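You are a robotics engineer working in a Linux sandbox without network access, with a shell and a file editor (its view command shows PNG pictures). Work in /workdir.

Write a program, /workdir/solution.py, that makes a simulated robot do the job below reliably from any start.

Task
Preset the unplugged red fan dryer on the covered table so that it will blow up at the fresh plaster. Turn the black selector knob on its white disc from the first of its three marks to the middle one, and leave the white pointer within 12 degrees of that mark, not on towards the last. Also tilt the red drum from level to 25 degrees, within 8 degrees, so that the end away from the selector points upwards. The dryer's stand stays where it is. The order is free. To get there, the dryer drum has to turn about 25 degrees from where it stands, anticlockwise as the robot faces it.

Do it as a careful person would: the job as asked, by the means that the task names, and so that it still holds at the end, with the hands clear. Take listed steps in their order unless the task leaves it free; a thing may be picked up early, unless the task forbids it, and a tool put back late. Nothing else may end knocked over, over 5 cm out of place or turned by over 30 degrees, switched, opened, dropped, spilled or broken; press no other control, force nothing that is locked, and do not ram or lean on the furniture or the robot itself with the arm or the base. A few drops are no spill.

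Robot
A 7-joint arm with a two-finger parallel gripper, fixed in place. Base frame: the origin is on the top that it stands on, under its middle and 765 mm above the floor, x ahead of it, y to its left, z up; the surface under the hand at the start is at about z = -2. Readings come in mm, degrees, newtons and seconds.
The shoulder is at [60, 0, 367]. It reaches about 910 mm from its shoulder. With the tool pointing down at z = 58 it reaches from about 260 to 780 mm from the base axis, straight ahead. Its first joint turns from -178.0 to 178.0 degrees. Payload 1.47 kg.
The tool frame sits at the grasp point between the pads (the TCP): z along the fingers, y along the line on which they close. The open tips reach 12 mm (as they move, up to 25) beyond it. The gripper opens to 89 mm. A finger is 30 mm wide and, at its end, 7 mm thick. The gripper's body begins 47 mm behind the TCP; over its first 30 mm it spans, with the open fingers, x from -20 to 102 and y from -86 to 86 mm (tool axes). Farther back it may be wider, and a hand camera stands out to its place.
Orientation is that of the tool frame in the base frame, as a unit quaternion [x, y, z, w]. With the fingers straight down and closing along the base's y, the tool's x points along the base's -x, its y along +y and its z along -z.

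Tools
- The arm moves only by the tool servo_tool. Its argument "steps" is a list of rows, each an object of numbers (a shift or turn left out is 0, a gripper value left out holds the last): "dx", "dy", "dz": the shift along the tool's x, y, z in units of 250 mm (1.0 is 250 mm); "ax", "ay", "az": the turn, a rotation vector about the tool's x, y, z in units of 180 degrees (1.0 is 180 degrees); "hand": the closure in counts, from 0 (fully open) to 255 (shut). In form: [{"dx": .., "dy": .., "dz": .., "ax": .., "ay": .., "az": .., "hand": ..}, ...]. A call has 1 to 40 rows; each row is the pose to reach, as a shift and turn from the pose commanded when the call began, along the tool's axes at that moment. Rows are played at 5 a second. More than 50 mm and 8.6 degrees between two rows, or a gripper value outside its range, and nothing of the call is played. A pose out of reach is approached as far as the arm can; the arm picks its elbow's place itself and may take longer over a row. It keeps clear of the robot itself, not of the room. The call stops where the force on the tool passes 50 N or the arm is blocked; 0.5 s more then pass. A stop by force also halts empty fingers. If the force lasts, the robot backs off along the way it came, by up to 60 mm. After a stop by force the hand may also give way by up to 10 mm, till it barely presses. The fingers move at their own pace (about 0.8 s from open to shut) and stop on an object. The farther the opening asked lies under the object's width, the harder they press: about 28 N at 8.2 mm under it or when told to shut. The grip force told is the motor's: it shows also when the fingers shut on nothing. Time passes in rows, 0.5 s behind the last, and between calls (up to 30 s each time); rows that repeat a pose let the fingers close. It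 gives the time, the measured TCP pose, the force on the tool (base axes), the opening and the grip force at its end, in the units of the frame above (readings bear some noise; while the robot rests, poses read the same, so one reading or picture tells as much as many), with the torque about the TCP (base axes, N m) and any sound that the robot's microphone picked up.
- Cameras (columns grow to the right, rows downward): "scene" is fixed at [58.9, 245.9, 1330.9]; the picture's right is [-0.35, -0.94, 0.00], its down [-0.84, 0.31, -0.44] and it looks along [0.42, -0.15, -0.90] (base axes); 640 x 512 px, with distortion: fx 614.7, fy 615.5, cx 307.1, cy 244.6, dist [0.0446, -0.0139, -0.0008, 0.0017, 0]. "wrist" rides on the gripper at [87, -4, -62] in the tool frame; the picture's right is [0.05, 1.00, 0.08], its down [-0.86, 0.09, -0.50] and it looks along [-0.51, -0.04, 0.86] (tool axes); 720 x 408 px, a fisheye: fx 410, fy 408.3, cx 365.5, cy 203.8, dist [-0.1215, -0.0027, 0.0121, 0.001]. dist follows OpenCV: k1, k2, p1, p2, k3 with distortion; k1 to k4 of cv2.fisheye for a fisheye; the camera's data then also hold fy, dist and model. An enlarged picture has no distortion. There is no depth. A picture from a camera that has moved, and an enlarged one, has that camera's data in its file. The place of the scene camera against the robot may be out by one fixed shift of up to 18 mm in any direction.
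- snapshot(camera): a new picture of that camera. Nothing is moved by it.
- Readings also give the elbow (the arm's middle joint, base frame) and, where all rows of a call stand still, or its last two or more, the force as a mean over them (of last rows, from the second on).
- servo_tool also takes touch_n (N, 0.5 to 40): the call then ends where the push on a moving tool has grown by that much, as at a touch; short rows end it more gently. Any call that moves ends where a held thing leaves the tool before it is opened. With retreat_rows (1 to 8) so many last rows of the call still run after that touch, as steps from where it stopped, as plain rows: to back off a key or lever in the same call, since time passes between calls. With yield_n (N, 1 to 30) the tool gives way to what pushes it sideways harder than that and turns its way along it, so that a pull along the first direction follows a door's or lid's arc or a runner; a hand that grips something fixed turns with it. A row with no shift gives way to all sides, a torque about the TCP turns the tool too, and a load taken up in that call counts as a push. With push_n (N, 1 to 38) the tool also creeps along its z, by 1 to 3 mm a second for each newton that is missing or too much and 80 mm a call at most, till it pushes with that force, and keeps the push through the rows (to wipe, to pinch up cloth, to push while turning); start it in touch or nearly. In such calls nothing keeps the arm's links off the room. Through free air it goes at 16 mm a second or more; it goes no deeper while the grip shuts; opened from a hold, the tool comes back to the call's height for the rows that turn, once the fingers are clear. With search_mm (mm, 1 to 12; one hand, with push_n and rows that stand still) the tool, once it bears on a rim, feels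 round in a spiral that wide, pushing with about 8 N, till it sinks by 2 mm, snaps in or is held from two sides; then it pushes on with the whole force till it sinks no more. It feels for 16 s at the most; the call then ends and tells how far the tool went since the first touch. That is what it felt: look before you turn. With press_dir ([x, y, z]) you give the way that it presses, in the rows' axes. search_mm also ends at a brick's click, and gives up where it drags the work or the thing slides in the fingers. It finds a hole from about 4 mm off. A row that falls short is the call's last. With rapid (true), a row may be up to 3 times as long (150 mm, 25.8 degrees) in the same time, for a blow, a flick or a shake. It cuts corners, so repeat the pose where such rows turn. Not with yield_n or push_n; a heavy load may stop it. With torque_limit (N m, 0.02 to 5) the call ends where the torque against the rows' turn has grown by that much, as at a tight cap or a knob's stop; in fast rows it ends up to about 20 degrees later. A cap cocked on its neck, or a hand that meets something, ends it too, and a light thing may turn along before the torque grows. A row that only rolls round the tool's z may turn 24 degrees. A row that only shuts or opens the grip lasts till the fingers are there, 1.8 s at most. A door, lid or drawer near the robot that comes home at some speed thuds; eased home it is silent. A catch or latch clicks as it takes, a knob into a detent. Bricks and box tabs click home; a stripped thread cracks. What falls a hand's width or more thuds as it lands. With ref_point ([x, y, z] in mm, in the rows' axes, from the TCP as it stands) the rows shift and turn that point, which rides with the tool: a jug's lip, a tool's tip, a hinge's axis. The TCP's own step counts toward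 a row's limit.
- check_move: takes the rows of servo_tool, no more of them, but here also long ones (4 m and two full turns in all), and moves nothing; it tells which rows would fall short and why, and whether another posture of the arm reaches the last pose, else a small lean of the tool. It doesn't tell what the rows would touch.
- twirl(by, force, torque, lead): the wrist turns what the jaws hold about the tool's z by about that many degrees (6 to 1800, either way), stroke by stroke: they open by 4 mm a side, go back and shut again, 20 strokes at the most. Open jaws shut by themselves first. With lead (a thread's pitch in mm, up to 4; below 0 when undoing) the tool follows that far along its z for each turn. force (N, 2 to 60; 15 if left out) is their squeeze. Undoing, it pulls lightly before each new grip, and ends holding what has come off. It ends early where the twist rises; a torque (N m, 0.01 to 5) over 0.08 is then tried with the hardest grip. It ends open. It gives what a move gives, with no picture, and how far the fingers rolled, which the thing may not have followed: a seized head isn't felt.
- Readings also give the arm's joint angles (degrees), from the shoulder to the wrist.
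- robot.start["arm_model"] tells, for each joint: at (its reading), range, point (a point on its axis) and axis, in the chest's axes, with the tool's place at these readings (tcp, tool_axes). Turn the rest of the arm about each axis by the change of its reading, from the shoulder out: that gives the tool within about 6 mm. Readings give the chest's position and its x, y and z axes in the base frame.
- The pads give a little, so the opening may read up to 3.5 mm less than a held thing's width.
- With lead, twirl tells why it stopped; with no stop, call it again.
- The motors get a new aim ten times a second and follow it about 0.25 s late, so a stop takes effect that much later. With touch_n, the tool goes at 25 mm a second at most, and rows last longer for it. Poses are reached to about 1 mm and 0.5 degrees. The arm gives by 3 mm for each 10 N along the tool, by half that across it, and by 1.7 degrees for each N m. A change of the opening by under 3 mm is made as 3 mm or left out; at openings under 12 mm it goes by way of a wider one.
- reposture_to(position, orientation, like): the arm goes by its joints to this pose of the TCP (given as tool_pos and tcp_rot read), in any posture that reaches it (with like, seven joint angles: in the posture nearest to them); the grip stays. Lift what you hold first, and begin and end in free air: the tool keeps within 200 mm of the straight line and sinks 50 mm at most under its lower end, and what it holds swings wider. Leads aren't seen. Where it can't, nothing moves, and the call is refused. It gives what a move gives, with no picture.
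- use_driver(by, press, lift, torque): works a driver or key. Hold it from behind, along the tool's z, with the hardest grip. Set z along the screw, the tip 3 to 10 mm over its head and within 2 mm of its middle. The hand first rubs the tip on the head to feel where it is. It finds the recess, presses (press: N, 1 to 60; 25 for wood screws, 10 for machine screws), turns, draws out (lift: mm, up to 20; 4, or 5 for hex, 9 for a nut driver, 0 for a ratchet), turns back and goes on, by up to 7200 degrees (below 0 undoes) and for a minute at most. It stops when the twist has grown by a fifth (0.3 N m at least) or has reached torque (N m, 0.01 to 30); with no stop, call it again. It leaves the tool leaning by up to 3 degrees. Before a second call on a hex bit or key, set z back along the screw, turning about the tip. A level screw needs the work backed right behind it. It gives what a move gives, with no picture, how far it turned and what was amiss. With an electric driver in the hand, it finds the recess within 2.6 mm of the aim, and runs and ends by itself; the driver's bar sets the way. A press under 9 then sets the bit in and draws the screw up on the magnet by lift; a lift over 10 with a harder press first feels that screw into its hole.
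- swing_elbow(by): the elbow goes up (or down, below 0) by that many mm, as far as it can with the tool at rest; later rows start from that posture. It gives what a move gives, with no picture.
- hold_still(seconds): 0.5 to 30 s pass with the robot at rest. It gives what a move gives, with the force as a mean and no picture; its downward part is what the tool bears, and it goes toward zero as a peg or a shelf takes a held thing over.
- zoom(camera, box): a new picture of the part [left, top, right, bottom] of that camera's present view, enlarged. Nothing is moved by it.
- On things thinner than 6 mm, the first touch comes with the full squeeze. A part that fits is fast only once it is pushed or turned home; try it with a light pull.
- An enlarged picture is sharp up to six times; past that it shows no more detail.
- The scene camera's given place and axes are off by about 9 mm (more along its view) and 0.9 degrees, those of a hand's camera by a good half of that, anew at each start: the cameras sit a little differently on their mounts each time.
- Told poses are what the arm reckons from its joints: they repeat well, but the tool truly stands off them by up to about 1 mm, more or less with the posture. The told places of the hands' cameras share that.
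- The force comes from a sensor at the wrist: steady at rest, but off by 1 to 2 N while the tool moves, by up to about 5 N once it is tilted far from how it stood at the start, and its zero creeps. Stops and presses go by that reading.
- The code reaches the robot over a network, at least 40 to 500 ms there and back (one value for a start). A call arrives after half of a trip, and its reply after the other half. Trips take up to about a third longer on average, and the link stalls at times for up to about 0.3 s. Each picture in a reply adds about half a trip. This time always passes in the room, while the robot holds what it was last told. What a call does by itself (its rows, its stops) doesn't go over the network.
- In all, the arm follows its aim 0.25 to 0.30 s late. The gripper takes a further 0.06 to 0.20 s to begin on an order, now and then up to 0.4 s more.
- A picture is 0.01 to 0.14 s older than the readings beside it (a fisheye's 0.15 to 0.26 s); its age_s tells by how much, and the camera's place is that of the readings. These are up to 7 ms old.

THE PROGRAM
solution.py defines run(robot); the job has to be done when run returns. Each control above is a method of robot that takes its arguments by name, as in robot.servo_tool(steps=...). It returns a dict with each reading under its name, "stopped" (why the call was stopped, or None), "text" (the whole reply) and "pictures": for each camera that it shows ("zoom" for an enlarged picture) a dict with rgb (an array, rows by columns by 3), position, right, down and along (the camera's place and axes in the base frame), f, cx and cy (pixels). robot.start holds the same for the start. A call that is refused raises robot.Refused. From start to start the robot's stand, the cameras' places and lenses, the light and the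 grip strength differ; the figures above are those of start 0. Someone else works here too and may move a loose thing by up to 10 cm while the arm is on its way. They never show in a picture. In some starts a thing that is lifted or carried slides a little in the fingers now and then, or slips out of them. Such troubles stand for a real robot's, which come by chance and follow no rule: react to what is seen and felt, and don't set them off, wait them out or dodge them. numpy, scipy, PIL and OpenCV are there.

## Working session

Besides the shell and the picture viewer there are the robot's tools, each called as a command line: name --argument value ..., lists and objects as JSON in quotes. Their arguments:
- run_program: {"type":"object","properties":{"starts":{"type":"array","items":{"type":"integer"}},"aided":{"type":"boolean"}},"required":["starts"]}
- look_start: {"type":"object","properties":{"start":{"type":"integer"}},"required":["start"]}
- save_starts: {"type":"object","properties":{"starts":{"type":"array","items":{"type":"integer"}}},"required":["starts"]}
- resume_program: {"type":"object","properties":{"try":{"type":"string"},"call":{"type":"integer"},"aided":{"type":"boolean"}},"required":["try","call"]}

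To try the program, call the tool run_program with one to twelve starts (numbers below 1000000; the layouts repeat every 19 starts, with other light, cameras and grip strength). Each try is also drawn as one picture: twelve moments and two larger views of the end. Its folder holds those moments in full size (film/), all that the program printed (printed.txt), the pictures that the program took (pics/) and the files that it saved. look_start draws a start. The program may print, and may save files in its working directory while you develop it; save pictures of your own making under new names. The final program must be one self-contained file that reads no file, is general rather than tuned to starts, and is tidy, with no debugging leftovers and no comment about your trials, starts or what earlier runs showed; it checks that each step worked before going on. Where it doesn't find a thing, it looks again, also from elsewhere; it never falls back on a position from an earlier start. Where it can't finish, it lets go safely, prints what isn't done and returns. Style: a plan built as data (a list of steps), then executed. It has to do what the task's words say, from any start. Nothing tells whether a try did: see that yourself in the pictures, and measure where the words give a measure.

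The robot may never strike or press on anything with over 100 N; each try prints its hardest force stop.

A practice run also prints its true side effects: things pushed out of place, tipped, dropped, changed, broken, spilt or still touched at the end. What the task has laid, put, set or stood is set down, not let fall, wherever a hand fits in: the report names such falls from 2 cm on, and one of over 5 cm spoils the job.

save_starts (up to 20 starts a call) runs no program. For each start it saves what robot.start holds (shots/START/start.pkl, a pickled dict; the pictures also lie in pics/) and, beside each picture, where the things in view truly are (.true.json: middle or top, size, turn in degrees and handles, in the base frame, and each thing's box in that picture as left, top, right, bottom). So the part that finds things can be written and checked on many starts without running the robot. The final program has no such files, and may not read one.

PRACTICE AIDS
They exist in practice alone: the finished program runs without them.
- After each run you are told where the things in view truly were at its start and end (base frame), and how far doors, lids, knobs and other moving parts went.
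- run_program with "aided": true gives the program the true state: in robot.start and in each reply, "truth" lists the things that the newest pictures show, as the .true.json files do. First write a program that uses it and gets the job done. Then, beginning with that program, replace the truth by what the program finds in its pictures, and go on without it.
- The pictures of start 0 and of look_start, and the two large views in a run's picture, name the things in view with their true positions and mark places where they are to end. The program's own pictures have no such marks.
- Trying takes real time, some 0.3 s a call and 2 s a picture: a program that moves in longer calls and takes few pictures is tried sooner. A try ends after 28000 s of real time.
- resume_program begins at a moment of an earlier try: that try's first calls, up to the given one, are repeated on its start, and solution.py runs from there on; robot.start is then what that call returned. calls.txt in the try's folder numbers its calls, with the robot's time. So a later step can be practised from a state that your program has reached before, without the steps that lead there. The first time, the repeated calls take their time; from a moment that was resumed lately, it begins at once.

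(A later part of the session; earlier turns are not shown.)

View /workdir/dev/a.png

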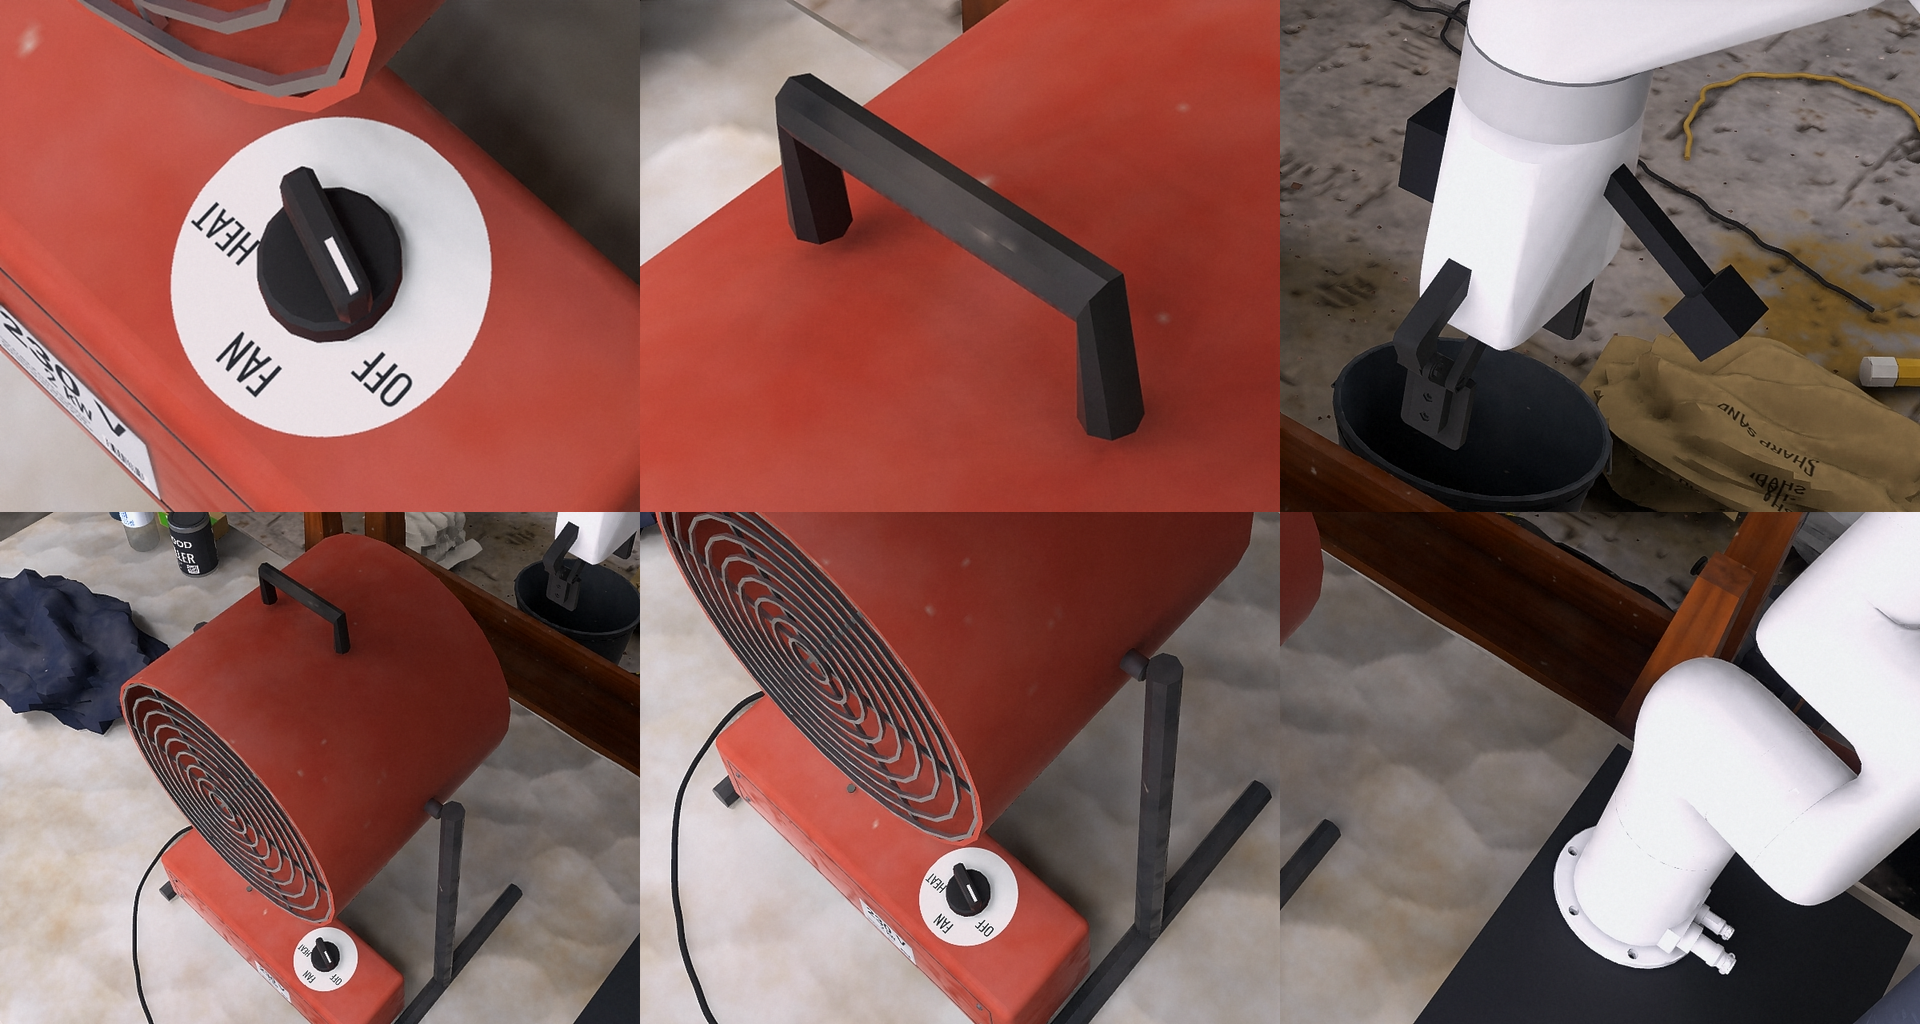

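```bash
cd /workdir && cat > dev/lib.py <<'E'
import pickle, json, numpy as np, cv2
from scipy.spatial.transform import Rotation as Rot
np.set_printoptions(suppress=True,precision=2,linewidth=200)
def axes(p): return np.array([p['right'],p['down'],p['along']],float)
def project(p,P):
    c=(np.asarray(P,float)-p['position'])@axes(p).T
    x,y=c[...,0]/c[...,2],c[...,1]/c[...,2]
    d=p.get('dist'); m=p.get('model')
    if m=='fisheye':
        r=np.hypot(c[...,0],c[...,1])+1e-9; t=np.arctan2(r,c[...,2])
        td=t*(1+d[0]*t**2+d[1]*t**4+d[2]*t**6+d[3]*t**8)
        x,y=td*c[...,0]/r,td*c[...,1]/r
    elif d is not None:
        r2=x*x+y*y; k=1+d[0]*r2+d[1]*r2**2+d[4]*r2**3
        x,y=x*k+2*d[2]*x*y+d[3]*(r2+2*x*x), y*k+d[2]*(r2+2*y*y)+2*d[3]*x*y
    return np.stack([p['f']*x+p['cx'],p.get('fy',p['f'])*y+p['cy']],-1)
def load(i):
    s=pickle.load(open(f'/workdir/shots/{i}/start.pkl','rb'))
    T={}
    for c in ('scene','wrist'):
        for t in json.load(open(f'/workdir/shots/{i}/pics/000_{c}.true.json'))['things']: T[t['name']]=t
    return s,T
def frame(T):
    o=np.array(T['dryer drum']['pivot'],float)
    a=T['dryer drum']['axis']; yaw=np.arctan2(-a[1],-a[0])
    if 'dryer dial' in T:
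        d=np.array(T['dryer dial']['pivot'])-o
        y2=np.arctan2(d[1],d[0])-np.arctan2(110,-90)
        yaw=(yaw+y2)/2
    return o,yaw,Rot.from_euler('z',yaw).as_matrix()
E
cat > dev/m1.py <<'E'
from lib import *
s,T=load(3); o,yaw,R=frame(T)
z=pickle.load(open('/workdir/runs/003_start3/z.pkl','rb'))
for i in range(19):
    s_,T_=load(i); o_,y_,R_=frame(T_); a=T_['dryer drum']['axis']; yy=np.arctan2(-a[1],-a[0])
    print(i,Rot.from_euler('z',-yy).apply(np.array(T_['dryer dial']['pivot'])-o_), 'robot in dryer frame',R_.T@(np.array([60,0,367])-o_),np.degrees(y_))
p=z[0]
outs=[]
for h in (0,25):
    g=np.linspace(-60,60,720)
    X,Y=np.meshgrid(g,-g)
    P=np.stack([X-90,Y+110,X*0-295+h],-1)@R.T+o
    uv=project(p,P).astype(np.float32)
    im=cv2.remap(p['rgb'],uv[...,0],uv[...,1],cv2.INTER_CUBIC)
    for k in range(0,720,60): cv2.line(im,(k,0),(k,719),(0,255,0),1); cv2.line(im,(0,k),(719,k),(0,255,0),1)
    outs.append(im)
cv2.imwrite('/workdir/dev/a.png',np.hstack(outs)[...,::-1])
E
cd dev && python3 m1.py
```

```text
0 [ -89.91  109.9  -295.  ] robot in dryer frame [-408.52 -150.94  -51.  ] 0.5703836386494465
1 [ -89.39  109.34 -295.  ] robot in dryer frame [-425.12 -132.55  -50.  ] -49.473121684151856
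2 [ -90.46  109.68 -295.  ] robot in dryer frame [-456.82 -142.21  -46.  ] 7.023397264519874
3 [ -89.82  109.82 -295.  ] robot in dryer frame [-443.91 -242.21  -45.  ] 1.1412173578869376
4 [ -89.47  109.56 -295.  ] robot in dryer frame [-459.57 -260.8   -50.  ] 6.883791547349708
5 [ -89.35  110.37 -295.  ] robot in dryer frame [-416.76 -167.67  -44.  ] -1.867191241626521
6 [ -90.56  110.46 -295.  ] robot in dryer frame [-469.91  -94.46  -51.  ] -5.739241017706888
7 [ -89.91  109.75 -295.  ] robot in dryer frame [-425.88 -244.58  -50.  ] -48.6355846427524
8 [ -89.74  109.82 -295.  ] robot in dryer frame [-418.6  -135.45  -47.  ] -3.4517895912885206
9 [ -90.45  110.55 -295.  ] robot in dryer frame [-379.99 -295.13  -44.  ] 5.143045642762976
10 [ -89.24  110.51 -295.  ] robot in dryer frame [-431.28 -121.04  -50.  ] -48.834604097104155
11 [ -90.44  110.25 -295.  ] robot in dryer frame [-402.06 -235.9   -46.  ] -44.556933902372265
12 [ -90.45  109.47 -295.  ] robot in dryer frame [-410.9  -196.58  -48.  ] -2.1533172621180574
13 [ -90.55  109.57 -295.  ] robot in dryer frame [-437.03 -140.55  -43.  ] -85.2852914994331
14 [ -90.22  110.01 -295.  ] robot in dryer frame [-453.61 -221.01  -45.  ] -46.9974003081237
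15 [ -89.34  110.54 -295.  ] robot in dryer frame [-402.59 -197.89  -46.  ] 6.167918080496687
16 [ -90.07  110.17 -295.  ] robot in dryer frame [-424.53 -185.52  -46.  ] -4.584087295583625
17 [ -89.97  110.99 -295.  ] robot in dryer frame [-456.83 -254.6   -45.  ] -4.134353261834198
18 [ -90.2   109.22 -295.  ] robot in dryer frame [-412.8  -184.33  -47.  ] -1.0140212041348546
```

View /workdir/dev/a.png

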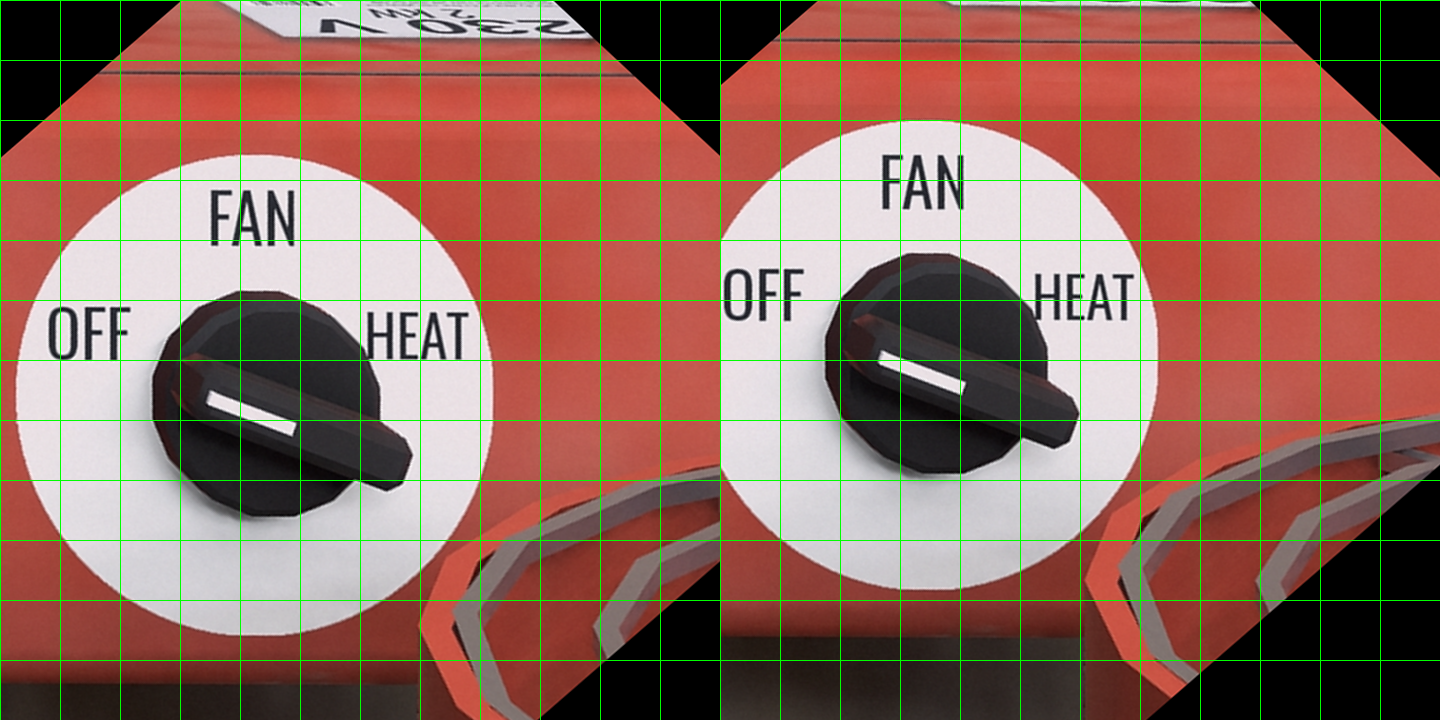

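```bash
cd /workdir/dev && cat > m2.py <<'E'
from lib import *
from scipy.optimize import least_squares
s,T=load(3); o,yaw,R=frame(T)
z=pickle.load(open('/workdir/runs/003_start3/z.pkl','rb'))
def wire(Rr=160,L=150,hx=60,px=190):
    t=np.linspace(0,2*np.pi,73); W=[]
    for y in (-L,L): W.append(np.stack([Rr*np.cos(t),t*0+y,Rr*np.sin(t)],-1))
    W.append(np.array([[-hx,0,148],[-hx,0,200],[hx,0,200],[hx,0,148]]))
    for x in (-px,px):
        W.append(np.array([[x,0,10],[x,0,-410]])); W.append(np.array([[x,-170,-410],[x,170,-410]]))
    W.append(np.stack([40*np.cos(t)-90,40*np.sin(t)+110,t*0-297],-1))
    W.append(np.array([[-170,60,-298],[170,60,-298],[170,160,-298],[-170,160,-298],[-170,60,-298]]))
    return W
def draw(p,o,R,sc=1):
    im=cv2.resize(p['rgb'],None,fx=sc,fy=sc,interpolation=cv2.INTER_CUBIC)
    for w in wire():
        w=np.concatenate([np.linspace(a,b,10) for a,b in zip(w[:-1],w[1:])])
        uv=(project(p,w@R.T+o)+.5)*sc-.5
        cv2.polylines(im,[np.round(uv*16).astype(np.int32)],False,(0,255,0),1,cv2.LINE_AA,4)
    return im
if __name__=='__main__':
    o2=o+R@np.array([-17.5,-6,0])
    a=draw(z[3],o2,R,1.5)
    s1,T1=load(1); o1,_,R1=frame(T1); b=draw(s1['pictures']['wrist'],o1,R1,4/3)
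    s1,T1=load(3); o1,_,R1=frame(T1); c=draw(s1['pictures']['wrist'],o1,R1,4/3)
    s1,T1=load(7); o1,_,R1=frame(T1); d=draw(s1['pictures']['scene'],o1,R1,1.5)
    cv2.imwrite('a.png',np.vstack([np.hstack([a,d]),np.hstack([b,c])])[...,::-1])
E
python3 m2.py
```

```text
(no output)
```

View /workdir/dev/a.png

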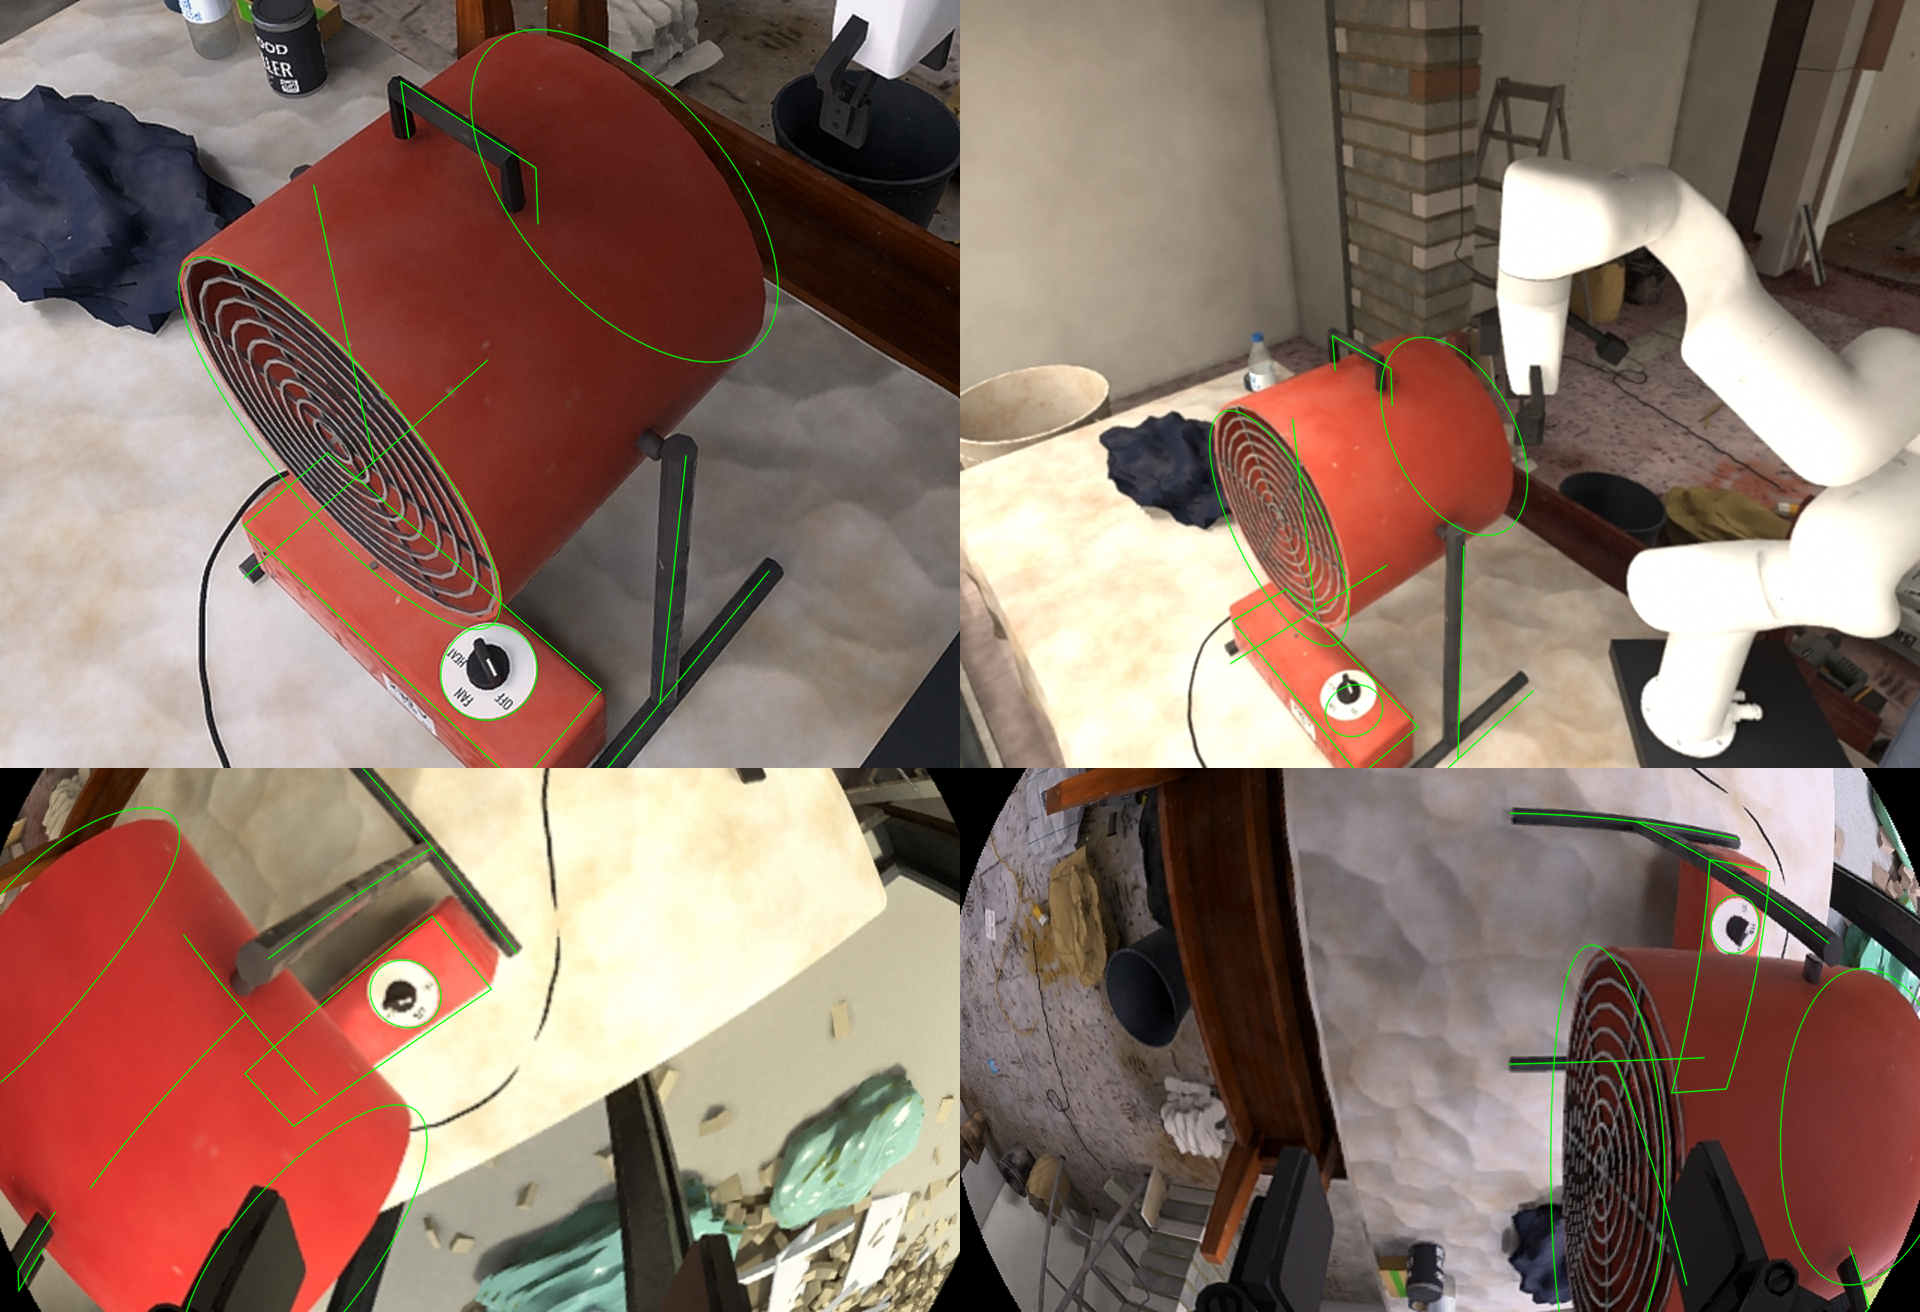

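```bash
cd /workdir/dev && cat > arm0.py <<'E'
from lib import *
def rot(axis,ang):
    return Rot.from_rotvec(np.asarray(axis)*ang).as_matrix()
def chain(m,q):
    T=np.eye(4); out=[]
    for i in range(7):
        a=np.array(m['axis'][i]); a/=np.linalg.norm(a); p=np.array(m['point'][i])
        E=np.eye(4); E[:3,:3]=rot(a,np.radians(q[i]-m['at'][i])); E[:3,3]=p-E[:3,:3]@p
        T=T@E; out.append(T)
    return out
if __name__=='__main__':
  for k in (0,5,7):
    s,T=load(k); m=s['arm_model']
    C=chain(m,np.zeros(7))
    for i in range(7): print(i+1,(C[i]@np.r_[m['point'][i],1])[:3],C[i][:3,:3]@m['axis'][i])
    print((C[6]@np.r_[m['tcp'],1])[:3]); print(C[6][:3,:3]@np.array(m['tool_axes']).T); print(m['range'])
E
python3 arm0.py
```

```text
1 [60.  0.  0.] [0. 0. 1.]
2 [60. -0.  0.] [ 0.  1. -0.]
3 [ 59.99  -0.06 293.03] [-0. -0.  1.]
4 [112.5    0.03 293.04] [0. 1. 0.]
5 [ 34.97   0.03 635.53] [0. 0. 1.]
6 [ 34.97   0.03 635.53] [-0.  1. -0.]
7 [-41.05   0.04 732.56] [0. 0. 1.]
[-41.06   0.01 882.36]
[[-1.  0.  0.]
 [-0. -1.  0.]
 [ 0.  0.  1.]]
[[-175.0, 175.0], [-116.0, 118.0], [-175.0, 175.0], [-3.0, 181.0], [-175.0, 175.0], [-95.0, 178.0], [-175.0, 175.0]]
1 [60.  0.  0.] [0. 0. 1.]
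2 [60. -0.  0.] [ 0.  1. -0.]
3 [ 60.01  -0.   293.01] [ 0. -0.  1.]
4 [112.54  -0.08 292.99] [0. 1. 0.]
5 [ 35.01  -0.01 635.54] [0. 0. 1.]
6 [ 35.01  -0.01 635.54] [ 0.  1. -0.]
7 [-40.94  -0.   732.6 ] [-0.  0.  1.]
[-40.97  -0.05 882.4 ]
[[-1. -0. -0.]
 [ 0. -1.  0.]
 [-0.  0.  1.]]
[[-175.0, 175.0], [-116.0, 118.0], [-175.0, 175.0], [-3.0, 181.0], [-175.0, 175.0], [-95.0, 178.0], [-175.0, 175.0]]
1 [60.  0.  0.] [0. 0. 1.]
2 [60.  0.  0.] [-0.  1. -0.]
3 [ 59.98  -0.02 293.03] [0. 0. 1.]
4 [112.53  -0.02 292.99] [-0.  1. -0.]
5 [ 35.    -0.02 635.48] [-0.  0.  1.]
6 [ 35.    -0.02 635.48] [-0.  1. -0.]
7 [-40.97   0.03 732.47] [-0.  0.  1.]
[-40.95   0.04 882.27]
[[-1.  0. -0.]
 [-0. -1.  0.]
 [-0.  0.  1.]]
[[-175.0, 175.0], [-116.0, 118.0], [-175.0, 175.0], [-3.0, 181.0], [-175.0, 175.0], [-95.0, 178.0], [-175.0, 175.0]]
```

```bash
cd /workdir/dev && cat > arm1.py <<'E'
from lib import *
from arm0 import *
import sys
# link index (1-based), a, b, radius: in the zero posture, relative to the shoulder
CAPS=[(1,(0,0,-100),(0,0,0),48),(1,(0,0,0),(0,75,0),50),
(2,(0,80,0),(0,75,70),48),(2,(0,75,70),(0,0,150),48),(2,(0,0,150),(0,0,220),48),
(3,(0,0,220),(52,0,293),48),(3,(52,0,293),(52,-65,293),48),
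(4,(52,-70,293),(-15,-60,370),45),(4,(-15,-60,370),(-25,0,430),45),(4,(-25,0,430),(-25,0,520),42),
(5,(-25,0,520),(-25,62,570),32),(5,(-25,62,570),(-25,60,635),36),
(6,(-25,40,635),(-25,-15,635),45),(6,(-25,0,635),(-101,0,640),42),(6,(-101,0,640),(-101,0,730),42)]
# tool frame
TOOL=[((0,0,-150),(0,0,-120),38),((0,-30,-110),(0,30,-110),28),((0,-35,-68),(0,35,-68),22),((35,0,-125),(92,-4,-72),8),((93,-4,-73),(93,-4,-73),20),((-45,-15,-115),(-45,15,-115),20),((0,-50,0),(0,-70,-50),14),((0,50,0),(0,70,-50),14)]
def caps(m,q):
    C=chain(m,q); C0=chain(m,np.zeros(7)); out=[]
    for i,a,b,r in CAPS:
        T=C[i-1]@np.linalg.inv(C0[i-1])
        f=lambda p:(T@np.r_[np.array(p)+[60,0,0],1])[:3]+[0,0,367]
        out.append((f(a),f(b),r))
    p=(C[6]@np.r_[m['tcp'],1])[:3]+[0,0,367]; R=C[6][:3,:3]@np.array(m['tool_axes']).T
    for a,b,r in TOOL: out.append((p+R@a,p+R@b,r))
    return out
def drawarm(p,m,q,sc=1.5):
    im=cv2.resize(p['rgb'],None,fx=sc,fy=sc); mask=np.zeros(im.shape[:2],np.uint8)
    for a,b,r in caps(m,q):
        for P in np.linspace(a,b,12):
            n=P-p['position']; n/=np.linalg.norm(n); u=np.cross(n,[0,1,.3]); u/=np.linalg.norm(u); v=np.cross(n,u)
            t=np.linspace(0,6.28,24)[:,None]
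            uv=project(p,P+r*(np.cos(t)*u+np.sin(t)*v))*sc
            cv2.fillPoly(mask,[uv.astype(np.int32)],1)
    cs,_=cv2.findContours(mask,cv2.RETR_LIST,cv2.CHAIN_APPROX_NONE); cv2.drawContours(im,cs,-1,(0,255,0),1)
    return im
if __name__=='__main__':
    ims=[]
    for k in (7,12,14,16,10,1):
        s,T=load(k); ims.append(drawarm(s['pictures']['scene'],s['arm_model'],s['joint angles'],1))
    cv2.imwrite('a.png',np.vstack([np.hstack(ims[:3]),np.hstack(ims[3:])])[...,::-1])
E
python3 arm1.py
```

```text
(no output)
```

View /workdir/dev/a.png

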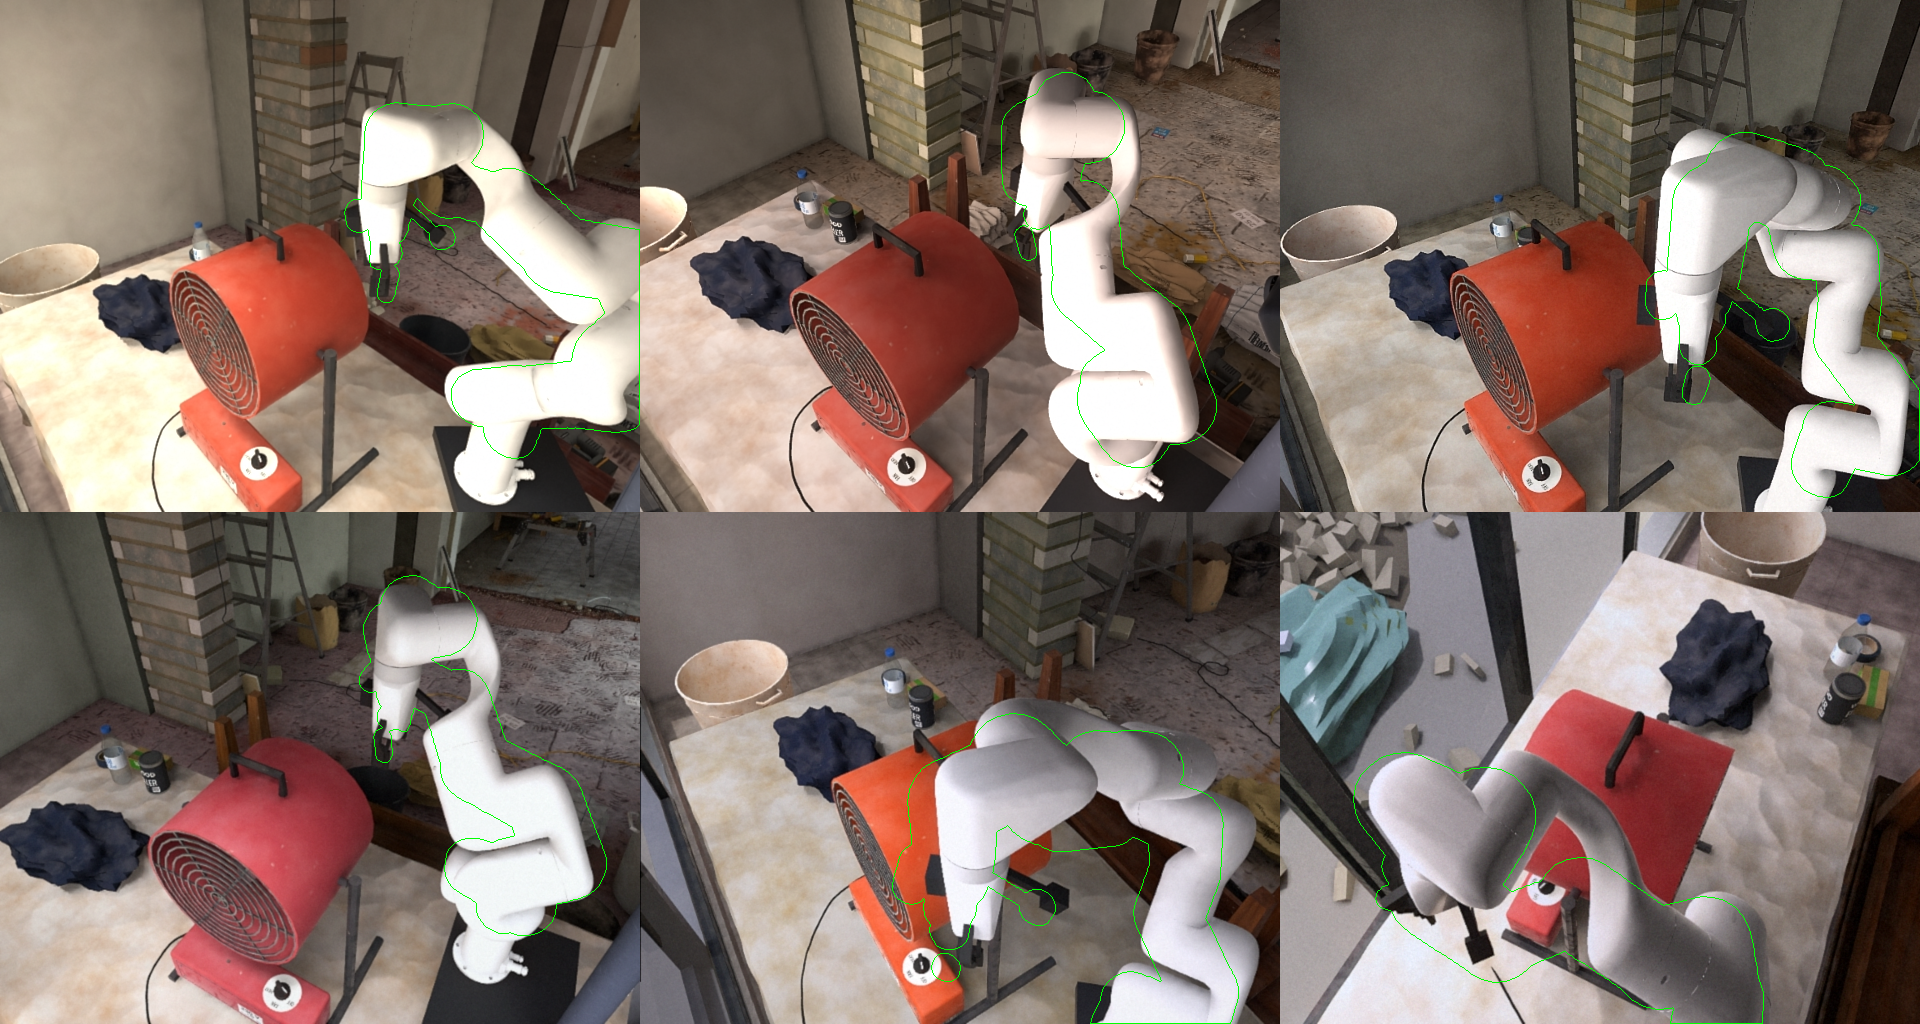

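```bash
cd /workdir/dev && python3 - <<'E'
import re
s=open('arm1.py').read()
a=s.index('CAPS=['); b=s.index('# tool frame')
s=s[:a]+'''CAPS=[(1,(0,0,-100),(0,0,0),48),(1,(0,0,0),(0,90,0),48),
(2,(0,95,0),(0,85,115),42),(2,(0,85,115),(0,0,115),46),(2,(0,0,115),(0,0,220),48),
(3,(0,0,220),(52,0,293),46),(3,(52,0,293),(52,-85,293),45),
(4,(52,-88,293),(-25,-80,370),40),(4,(-25,-80,370),(-25,0,370),44),(4,(-25,0,370),(-25,0,500),45),
(5,(-25,-10,495),(-25,-75,570),32),(5,(-25,-75,570),(-25,-72,635),34),
(6,(-25,-65,635),(-25,0,635),42),(6,(-25,0,635),(-101,0,625),42),(6,(-101,0,625),(-101,0,730),42)]
'''+s[b:]
open('arm1.py','w').write(s)
E
python3 arm1.py
```

```text
(no output)
```

View /workdir/dev/a.png

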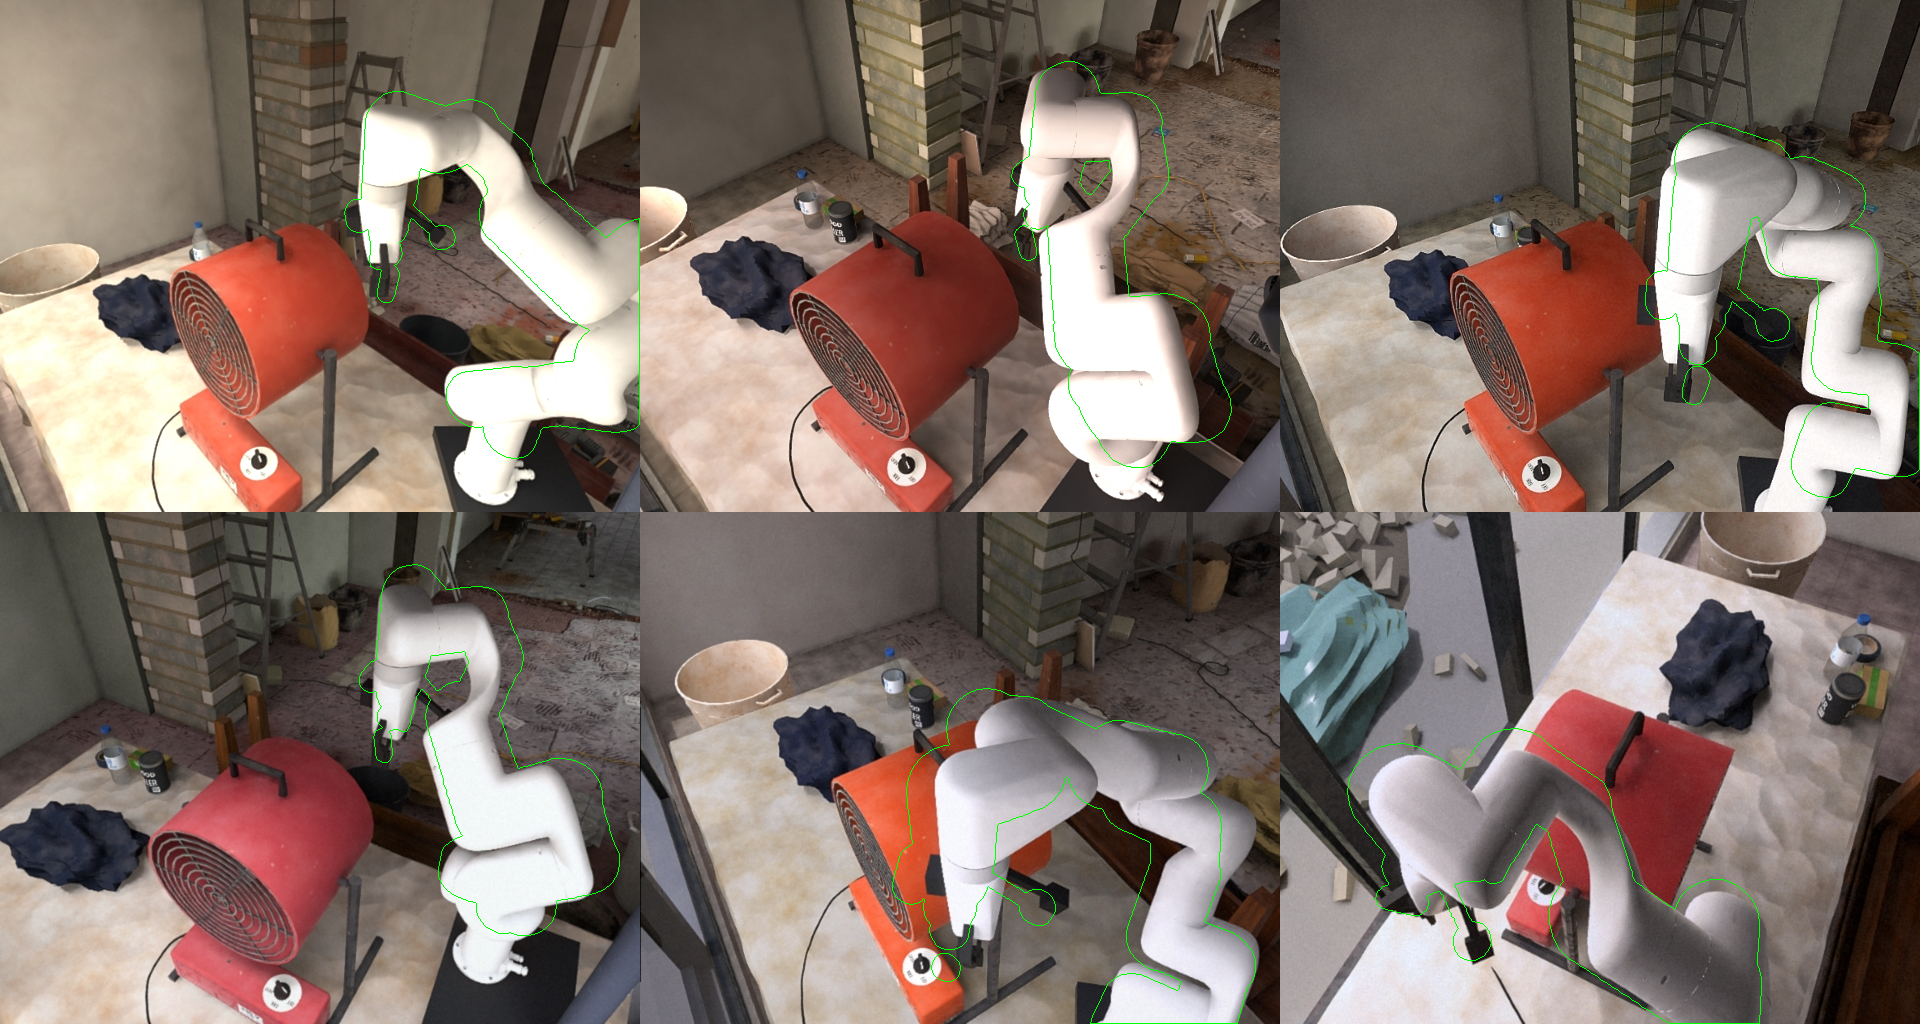

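```bash
cd /workdir/dev && cat > kin.py <<'E'
from lib import *
PTS=np.array([[0,0,0],[0,0,0],[0,0,293],[52.5,0,293],[-25,0,635.5],[-25,0,635.5],[-101,0,732.5]],float)
AX=[2,1,2,1,2,1,2]
TCP=np.array([-101,0,882.35]); R0=np.diag([-1.,-1,1])
LO=np.radians([-175,-116,-175,-3,-175,-95,-175]); HI=np.radians([175,118,175,181,175,178,175])
SH=np.array([60,0,367.])
CAPS=[(1,(0,0,0),(0,90,0),48),
(2,(0,95,0),(0,85,115),42),(2,(0,85,115),(0,0,115),46),(2,(0,0,115),(0,0,220),48),
(3,(0,0,220),(52,0,293),46),(3,(52,0,293),(52,-80,293),45),
(4,(52,-82,293),(-25,-75,370),40),(4,(-25,-75,370),(-25,0,370),44),(4,(-25,0,370),(-25,0,500),45),
(5,(-25,-10,495),(-25,-66,570),30),(5,(-25,-66,570),(-25,-62,635),30),
(6,(-25,-55,635),(-25,0,635),42),(6,(-25,0,635),(-101,0,630),42),(6,(-101,0,630),(-101,0,730),42)]
TOOL=[((0,0,-150),(0,0,-120),38),((0,-30,-110),(0,30,-110),28),((0,-35,-68),(0,35,-68),22),((35,0,-125),(92,-4,-72),8),((93,-4,-73),(93,-4,-73),20),((-45,-15,-115),(-45,15,-115),20)]
SP=[];SL=[];SR=[]
for i,a,b,r in CAPS+[(7,TCP+R0@a,TCP+R0@b,r) for a,b,r in TOOL]:
    n=int(np.linalg.norm(np.subtract(a,b))/25)+2
    for p in np.linspace(a,b,n): SP.append(p);SL.append(i-1);SR.append(r)
SP=np.array(SP);SL=np.array(SL);SR=np.array(SR)
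def fk(q):
    q=np.atleast_2d(q); n=len(q); R=np.tile(np.eye(3),(n,1,1)); t=np.tile(SH,(n,1)); Rs=[];ts=[];ax=[];pt=[]
    for i in range(7):
        c,s=np.cos(q[:,i]),np.sin(q[:,i]); E=np.zeros((n,3,3))
        if AX[i]==2: E[:,0,0]=c;E[:,1,1]=c;E[:,0,1]=-s;E[:,1,0]=s;E[:,2,2]=1
        else: E[:,0,0]=c;E[:,2,2]=c;E[:,0,2]=s;E[:,2,0]=-s;E[:,1,1]=1
        p=R@PTS[i]+t; ax.append(R[:,:,AX[i]]); pt.append(p)
        R=R@E; t=p-R@PTS[i]; Rs.append(R); ts.append(t)
    P=R@TCP+t; ax=np.stack(ax,1); pt=np.stack(pt,1)
    J=np.concatenate([np.cross(ax,P[:,None]-pt)/300,ax],-1).transpose(0,2,1)
    return P,R@R0,J,np.stack(Rs,1),np.stack(ts,1)
def spheres(q):
    _,_,_,Rs,ts=fk(q)
    return np.einsum('nkij,kj->nki',Rs[:,SL],SP)+ts[:,SL]
def ik(p,R,q,it=60):
    q=q.copy()
    for k in range(it):
        P,Rr,J,_,_=fk(q)
        e=np.concatenate([(p-P)/300,Rot.from_matrix(R@Rr.transpose(0,2,1)).as_rotvec()],-1)
        d=(J.transpose(0,2,1)@np.linalg.solve(J@J.transpose(0,2,1)+1e-3*np.eye(6),e[...,None]))[...,0]
        d/=np.maximum(1,np.abs(d).max(-1,keepdims=True)/.4)
        q=np.clip(q+d,LO,HI)
    return q,np.linalg.norm(e,axis=-1)<2e-3
def dist(P):
    x,y,z=P[...,0],P[...,1],P[...,2]
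    def box(*d): d=np.stack(d,-1); return np.linalg.norm(np.maximum(d,0),axis=-1)+np.minimum(d.max(-1),0)
    return np.stack([box(np.hypot(x,z)-158,abs(y)-142),box(np.hypot(abs(x)-186,y)-12,z-20),box(abs(x)-172,abs(y-110)-50,z+298),z+420],-1)
def knobpose(phi,th,up):
    f,t=np.radians([phi,th]); back=np.array([np.cos(f)*np.sin(t),np.sin(f)*np.sin(t),np.cos(t)])
    x=np.array([-np.cos(f)*np.cos(t),-np.sin(f)*np.cos(t),np.sin(t)])*up
    return np.array([-90,110,-280])+back*12,np.stack([x,np.cross(-back,x),-back],1)
if __name__=='__main__':
    rng=np.random.default_rng(0)
    for k in (0,4,6,9,17,13):
        s,T=load(k); o,yaw,Rd=frame(T); print('start',k)
        for up in (1,-1):
            for th in (20,30,40,50,60,70,80):
                row=[]
                for phi in (160,140,125,110,100,90):
                    p,R=knobpose(phi,th,up)
                    q,ok=ik(o+Rd@p,Rd@R,rng.uniform(LO,HI,(150,7)))
                    if not ok.any(): row.append('   --    '); continue
                    q=q[ok]; d=dist((spheres(q)-o)@Rd).min(-1)-SR
                    row.append('%4d/%4d'%(d[:,SL<6].min(-1).max(),d[:,SL==6].min(-1).max()))
                print(' up' if up>0 else ' dn',th,' '.join(row))
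E
time python3 kin.py
```

```text
start 0
 up 20  -24/  -6  -25/ -11  -21/ -15  -19/ -15  -18/ -15  -17/ -17
 up 30   12/  -9    8/  -7    8/  -5    8/  -2    9/   0    8/   3
 up 40   44/  -6   38/  -5   37/  -4   36/  -3   36/  -1   34/   0
 up 50   72/   2   66/   1   65/   0   63/   0   62/   0   59/  -1
 up 60   70/  16   69/  12   78/   9   88/   5   87/   3   83/   1
 up 70   55/  23   54/  23   64/  22   78/  17   84/  14   86/  11
 up 80   42/  10   40/   9   53/   9   70/  12   76/  16   79/  20
 dn 20  -24/  -9  -25/ -11  -21/ -15  -19/ -15  -18/ -15  -17/ -17
 dn 30   12/   4    8/   0    8/  -4    8/  -8    9/ -10    8/ -12
 dn 40   44/  22   38/  16   37/  11   36/   7   36/   4   34/   0
 dn 50   72/  16   66/  11   65/  30   63/  30   62/  26   59/  22
 dn 60   70/  12   69/   7   78/  26   88/  36   87/  37   83/  39
 dn 70   55/   4   54/   0   64/  19   78/  24   84/  26   86/  29
 dn 80   42/  -6   40/  -8   53/   9   70/  12   76/  16   79/  21
start 4
 up 20  -24/  -6  -25/ -11  -21/ -15  -19/ -15  -25/ -15  -42/ -17
 up 30   12/  -9    8/  -7    8/  -5    8/  -2   -1/   0   -3/   3
 up 40   44/  -6   38/  -5   37/  -4   36/  -3   36/  -1   27/   0
 up 50   72/   2   66/   1   65/   0   63/   0   62/  -1   48/  -1
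 up 60   70/  16   69/  12   78/   9   88/   5   87/   3    --    
 up 70   55/  23   54/  23   64/  22   78/  17    --        --    
 up 80   42/   9   40/  10   53/   9   70/  12    --        --    
 dn 20  -24/  -9  -25/ -11  -21/ -15  -19/ -15  -26/ -15  -41/ -17
 dn 30   12/   4    8/   0    8/  -4    8/  -8   -1/ -10   -3/ -12
 dn 40   44/  22   38/  16   37/  11   36/   7   36/   4   27/   0
 dn 50   72/  16   66/  11   65/  30   63/  30   62/  26   48/  22
 dn 60   70/  12   69/   7   78/  26   88/  36   87/  37    --    
 dn 70   55/   4   54/   0   64/  19   78/  24    --        --    
 dn 80   42/  -6   40/  -8   53/   9   70/  12    --        --    
start 6
 up 20  -24/  -6  -25/ -11  -21/ -15  -19/ -15  -18/ -15  -17/ -16
 up 30   12/  -9    8/  -7    8/  -5    8/  -2    9/   0    8/   3
 up 40   44/  -6   38/  -5   37/  -4   36/  -3   36/  -1   34/   0
 up 50   72/   2   66/   1   65/   0   63/   0   62/   0   59/  -1
 up 60   70/  16   69/  12   78/   9   88/   5   87/   3   83/   0
 up 70   55/  23   54/  23   64/  22   78/  18   84/  14   86/  11
 up 80   42/   9   40/  10   53/   9   70/  12   76/  16   79/  21
 dn 20  -24/  -9  -25/ -11  -21/ -15  -19/ -15  -18/ -15  -17/ -17
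 dn 30   12/   4    8/   0    8/  -4    8/  -8    9/ -10    8/ -12
 dn 40   44/  22   38/  16   37/  12   36/   7   36/   4   34/   0
 dn 50   72/  16   66/  11   65/  30   63/  30   62/  26   59/  22
 dn 60   70/  12   69/   7   78/  26   88/  36   87/  37   83/  39
 dn 70   55/   4   54/   0   64/  19   78/  24   84/  26   86/  29
 dn 80   42/  -6   40/  -8   53/   9   70/  12   77/  16   79/  20
start 9
 up 20  -24/  -6  -25/ -11  -21/ -15  -19/ -15  -24/ -14  -40/ -17
 up 30   12/  -9    8/  -7    8/  -5   -1/  -2  -10/   0  -14/   3
 up 40   44/  -6   38/  -5   37/  -4   34/  -3   30/  -1   13/   0
 up 50   72/   2   66/   1   65/   0   63/   0   57/  -1   36/  -1
 up 60   70/  16   69/  12   78/   9   88/   5   78/   3   12/   1
 up 70   55/  23   54/  23   64/  22   78/  17    --        --    
 up 80   42/  10   40/   9   53/  10    --        --        --    
 dn 20  -24/  -9  -25/ -11  -21/ -15  -19/ -15  -23/ -15  -40/ -17
 dn 30   12/   4    8/   0    8/  -4   -1/  -8  -10/ -10  -14/ -12
 dn 40   44/  22   38/  16   37/  11   34/   7   30/   4   13/   0
 dn 50   72/  16   66/  11   65/  30   63/  30   55/  26   36/  22
 dn 60   70/  12   69/   7   78/  26   88/  36   75/  37   12/  39
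 dn 70   55/   4   54/   0   64/  19   78/  24    --        --    
 dn 80   42/  -6   40/  -8   53/   9    --        --        --    
start 17
 up 20  -24/  -6  -25/ -11  -21/ -15  -19/ -15  -20/ -15  -40/ -17
 up 30   12/  -9    8/  -7    8/  -5    8/  -2    0/   0   -2/   3
 up 40   44/  -6   38/  -5   37/  -4   36/  -3   36/  -1   28/   0
 up 50   72/   2   66/   1   65/   0   63/   0   62/  -1   52/  -1
 up 60   70/  16   69/  12   78/   9   88/   5   87/   3   67/   0
 up 70   55/  23   54/  23   64/  22   78/  17   84/  14    --    
 up 80   42/   9   40/  10   53/  10   70/  12    --        --    
 dn 20  -24/  -9  -25/ -11  -21/ -14  -19/ -15  -22/ -15  -40/ -17
 dn 30   12/   4    8/   0    8/  -4    8/  -8  -11/ -10   -2/ -12
 dn 40   44/  22   38/  16   37/  11   36/   7   36/   4   27/   0
 dn 50   72/  16   66/  11   65/  30   63/  30   62/  26   52/  22
 dn 60   70/  12   69/   7   78/  26   88/  36   87/  37   67/  39
 dn 70   55/   4   54/   0   64/  19   78/  24   84/  26    --    
 dn 80   42/  -6   40/  -8   53/   9   70/  12    --        --    
start 13
 up 20  -24/  -6  -25/ -11  -21/ -15  -19/ -15  -18/ -15  -17/ -17
 up 30   12/  -9    8/  -7    8/  -5    8/  -2    9/   0    8/   3
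 up 40   44/  -6   38/  -5   37/  -4   36/  -2   36/  -1   34/   0
 up 50   72/   2   66/   1   65/   0   63/   0   62/  -1   59/  -1
 up 60   70/  16   69/  12   78/   9   88/   5   87/   3   83/   0
 up 70   55/  23   54/  23   64/  22   78/  17   84/  14   86/  11
 up 80   42/   9   40/   9   53/  10   70/  12   76/  16   79/  21
 dn 20  -24/  -9  -25/ -11  -21/ -15  -19/ -15  -18/ -15  -17/ -17
 dn 30   12/   4    8/   0    8/  -4    8/  -8    9/ -10    8/ -12
 dn 40   44/  22   38/  16   37/  11   36/   7   36/   4   34/   0
 dn 50   72/  16   66/  11   65/  30   63/  30   62/  27   59/  22
 dn 60   70/  12   69/   7   78/  26   88/  36   87/  37   83/  39
 dn 70   55/   4   54/   0   64/  19   78/  24   84/  26   86/  29
 dn 80   42/  -6   40/  -8   53/   9   70/  12   76/  16   79/  20
real	0m14.570s
user	0m14.744s
sys	0m0.024s
```

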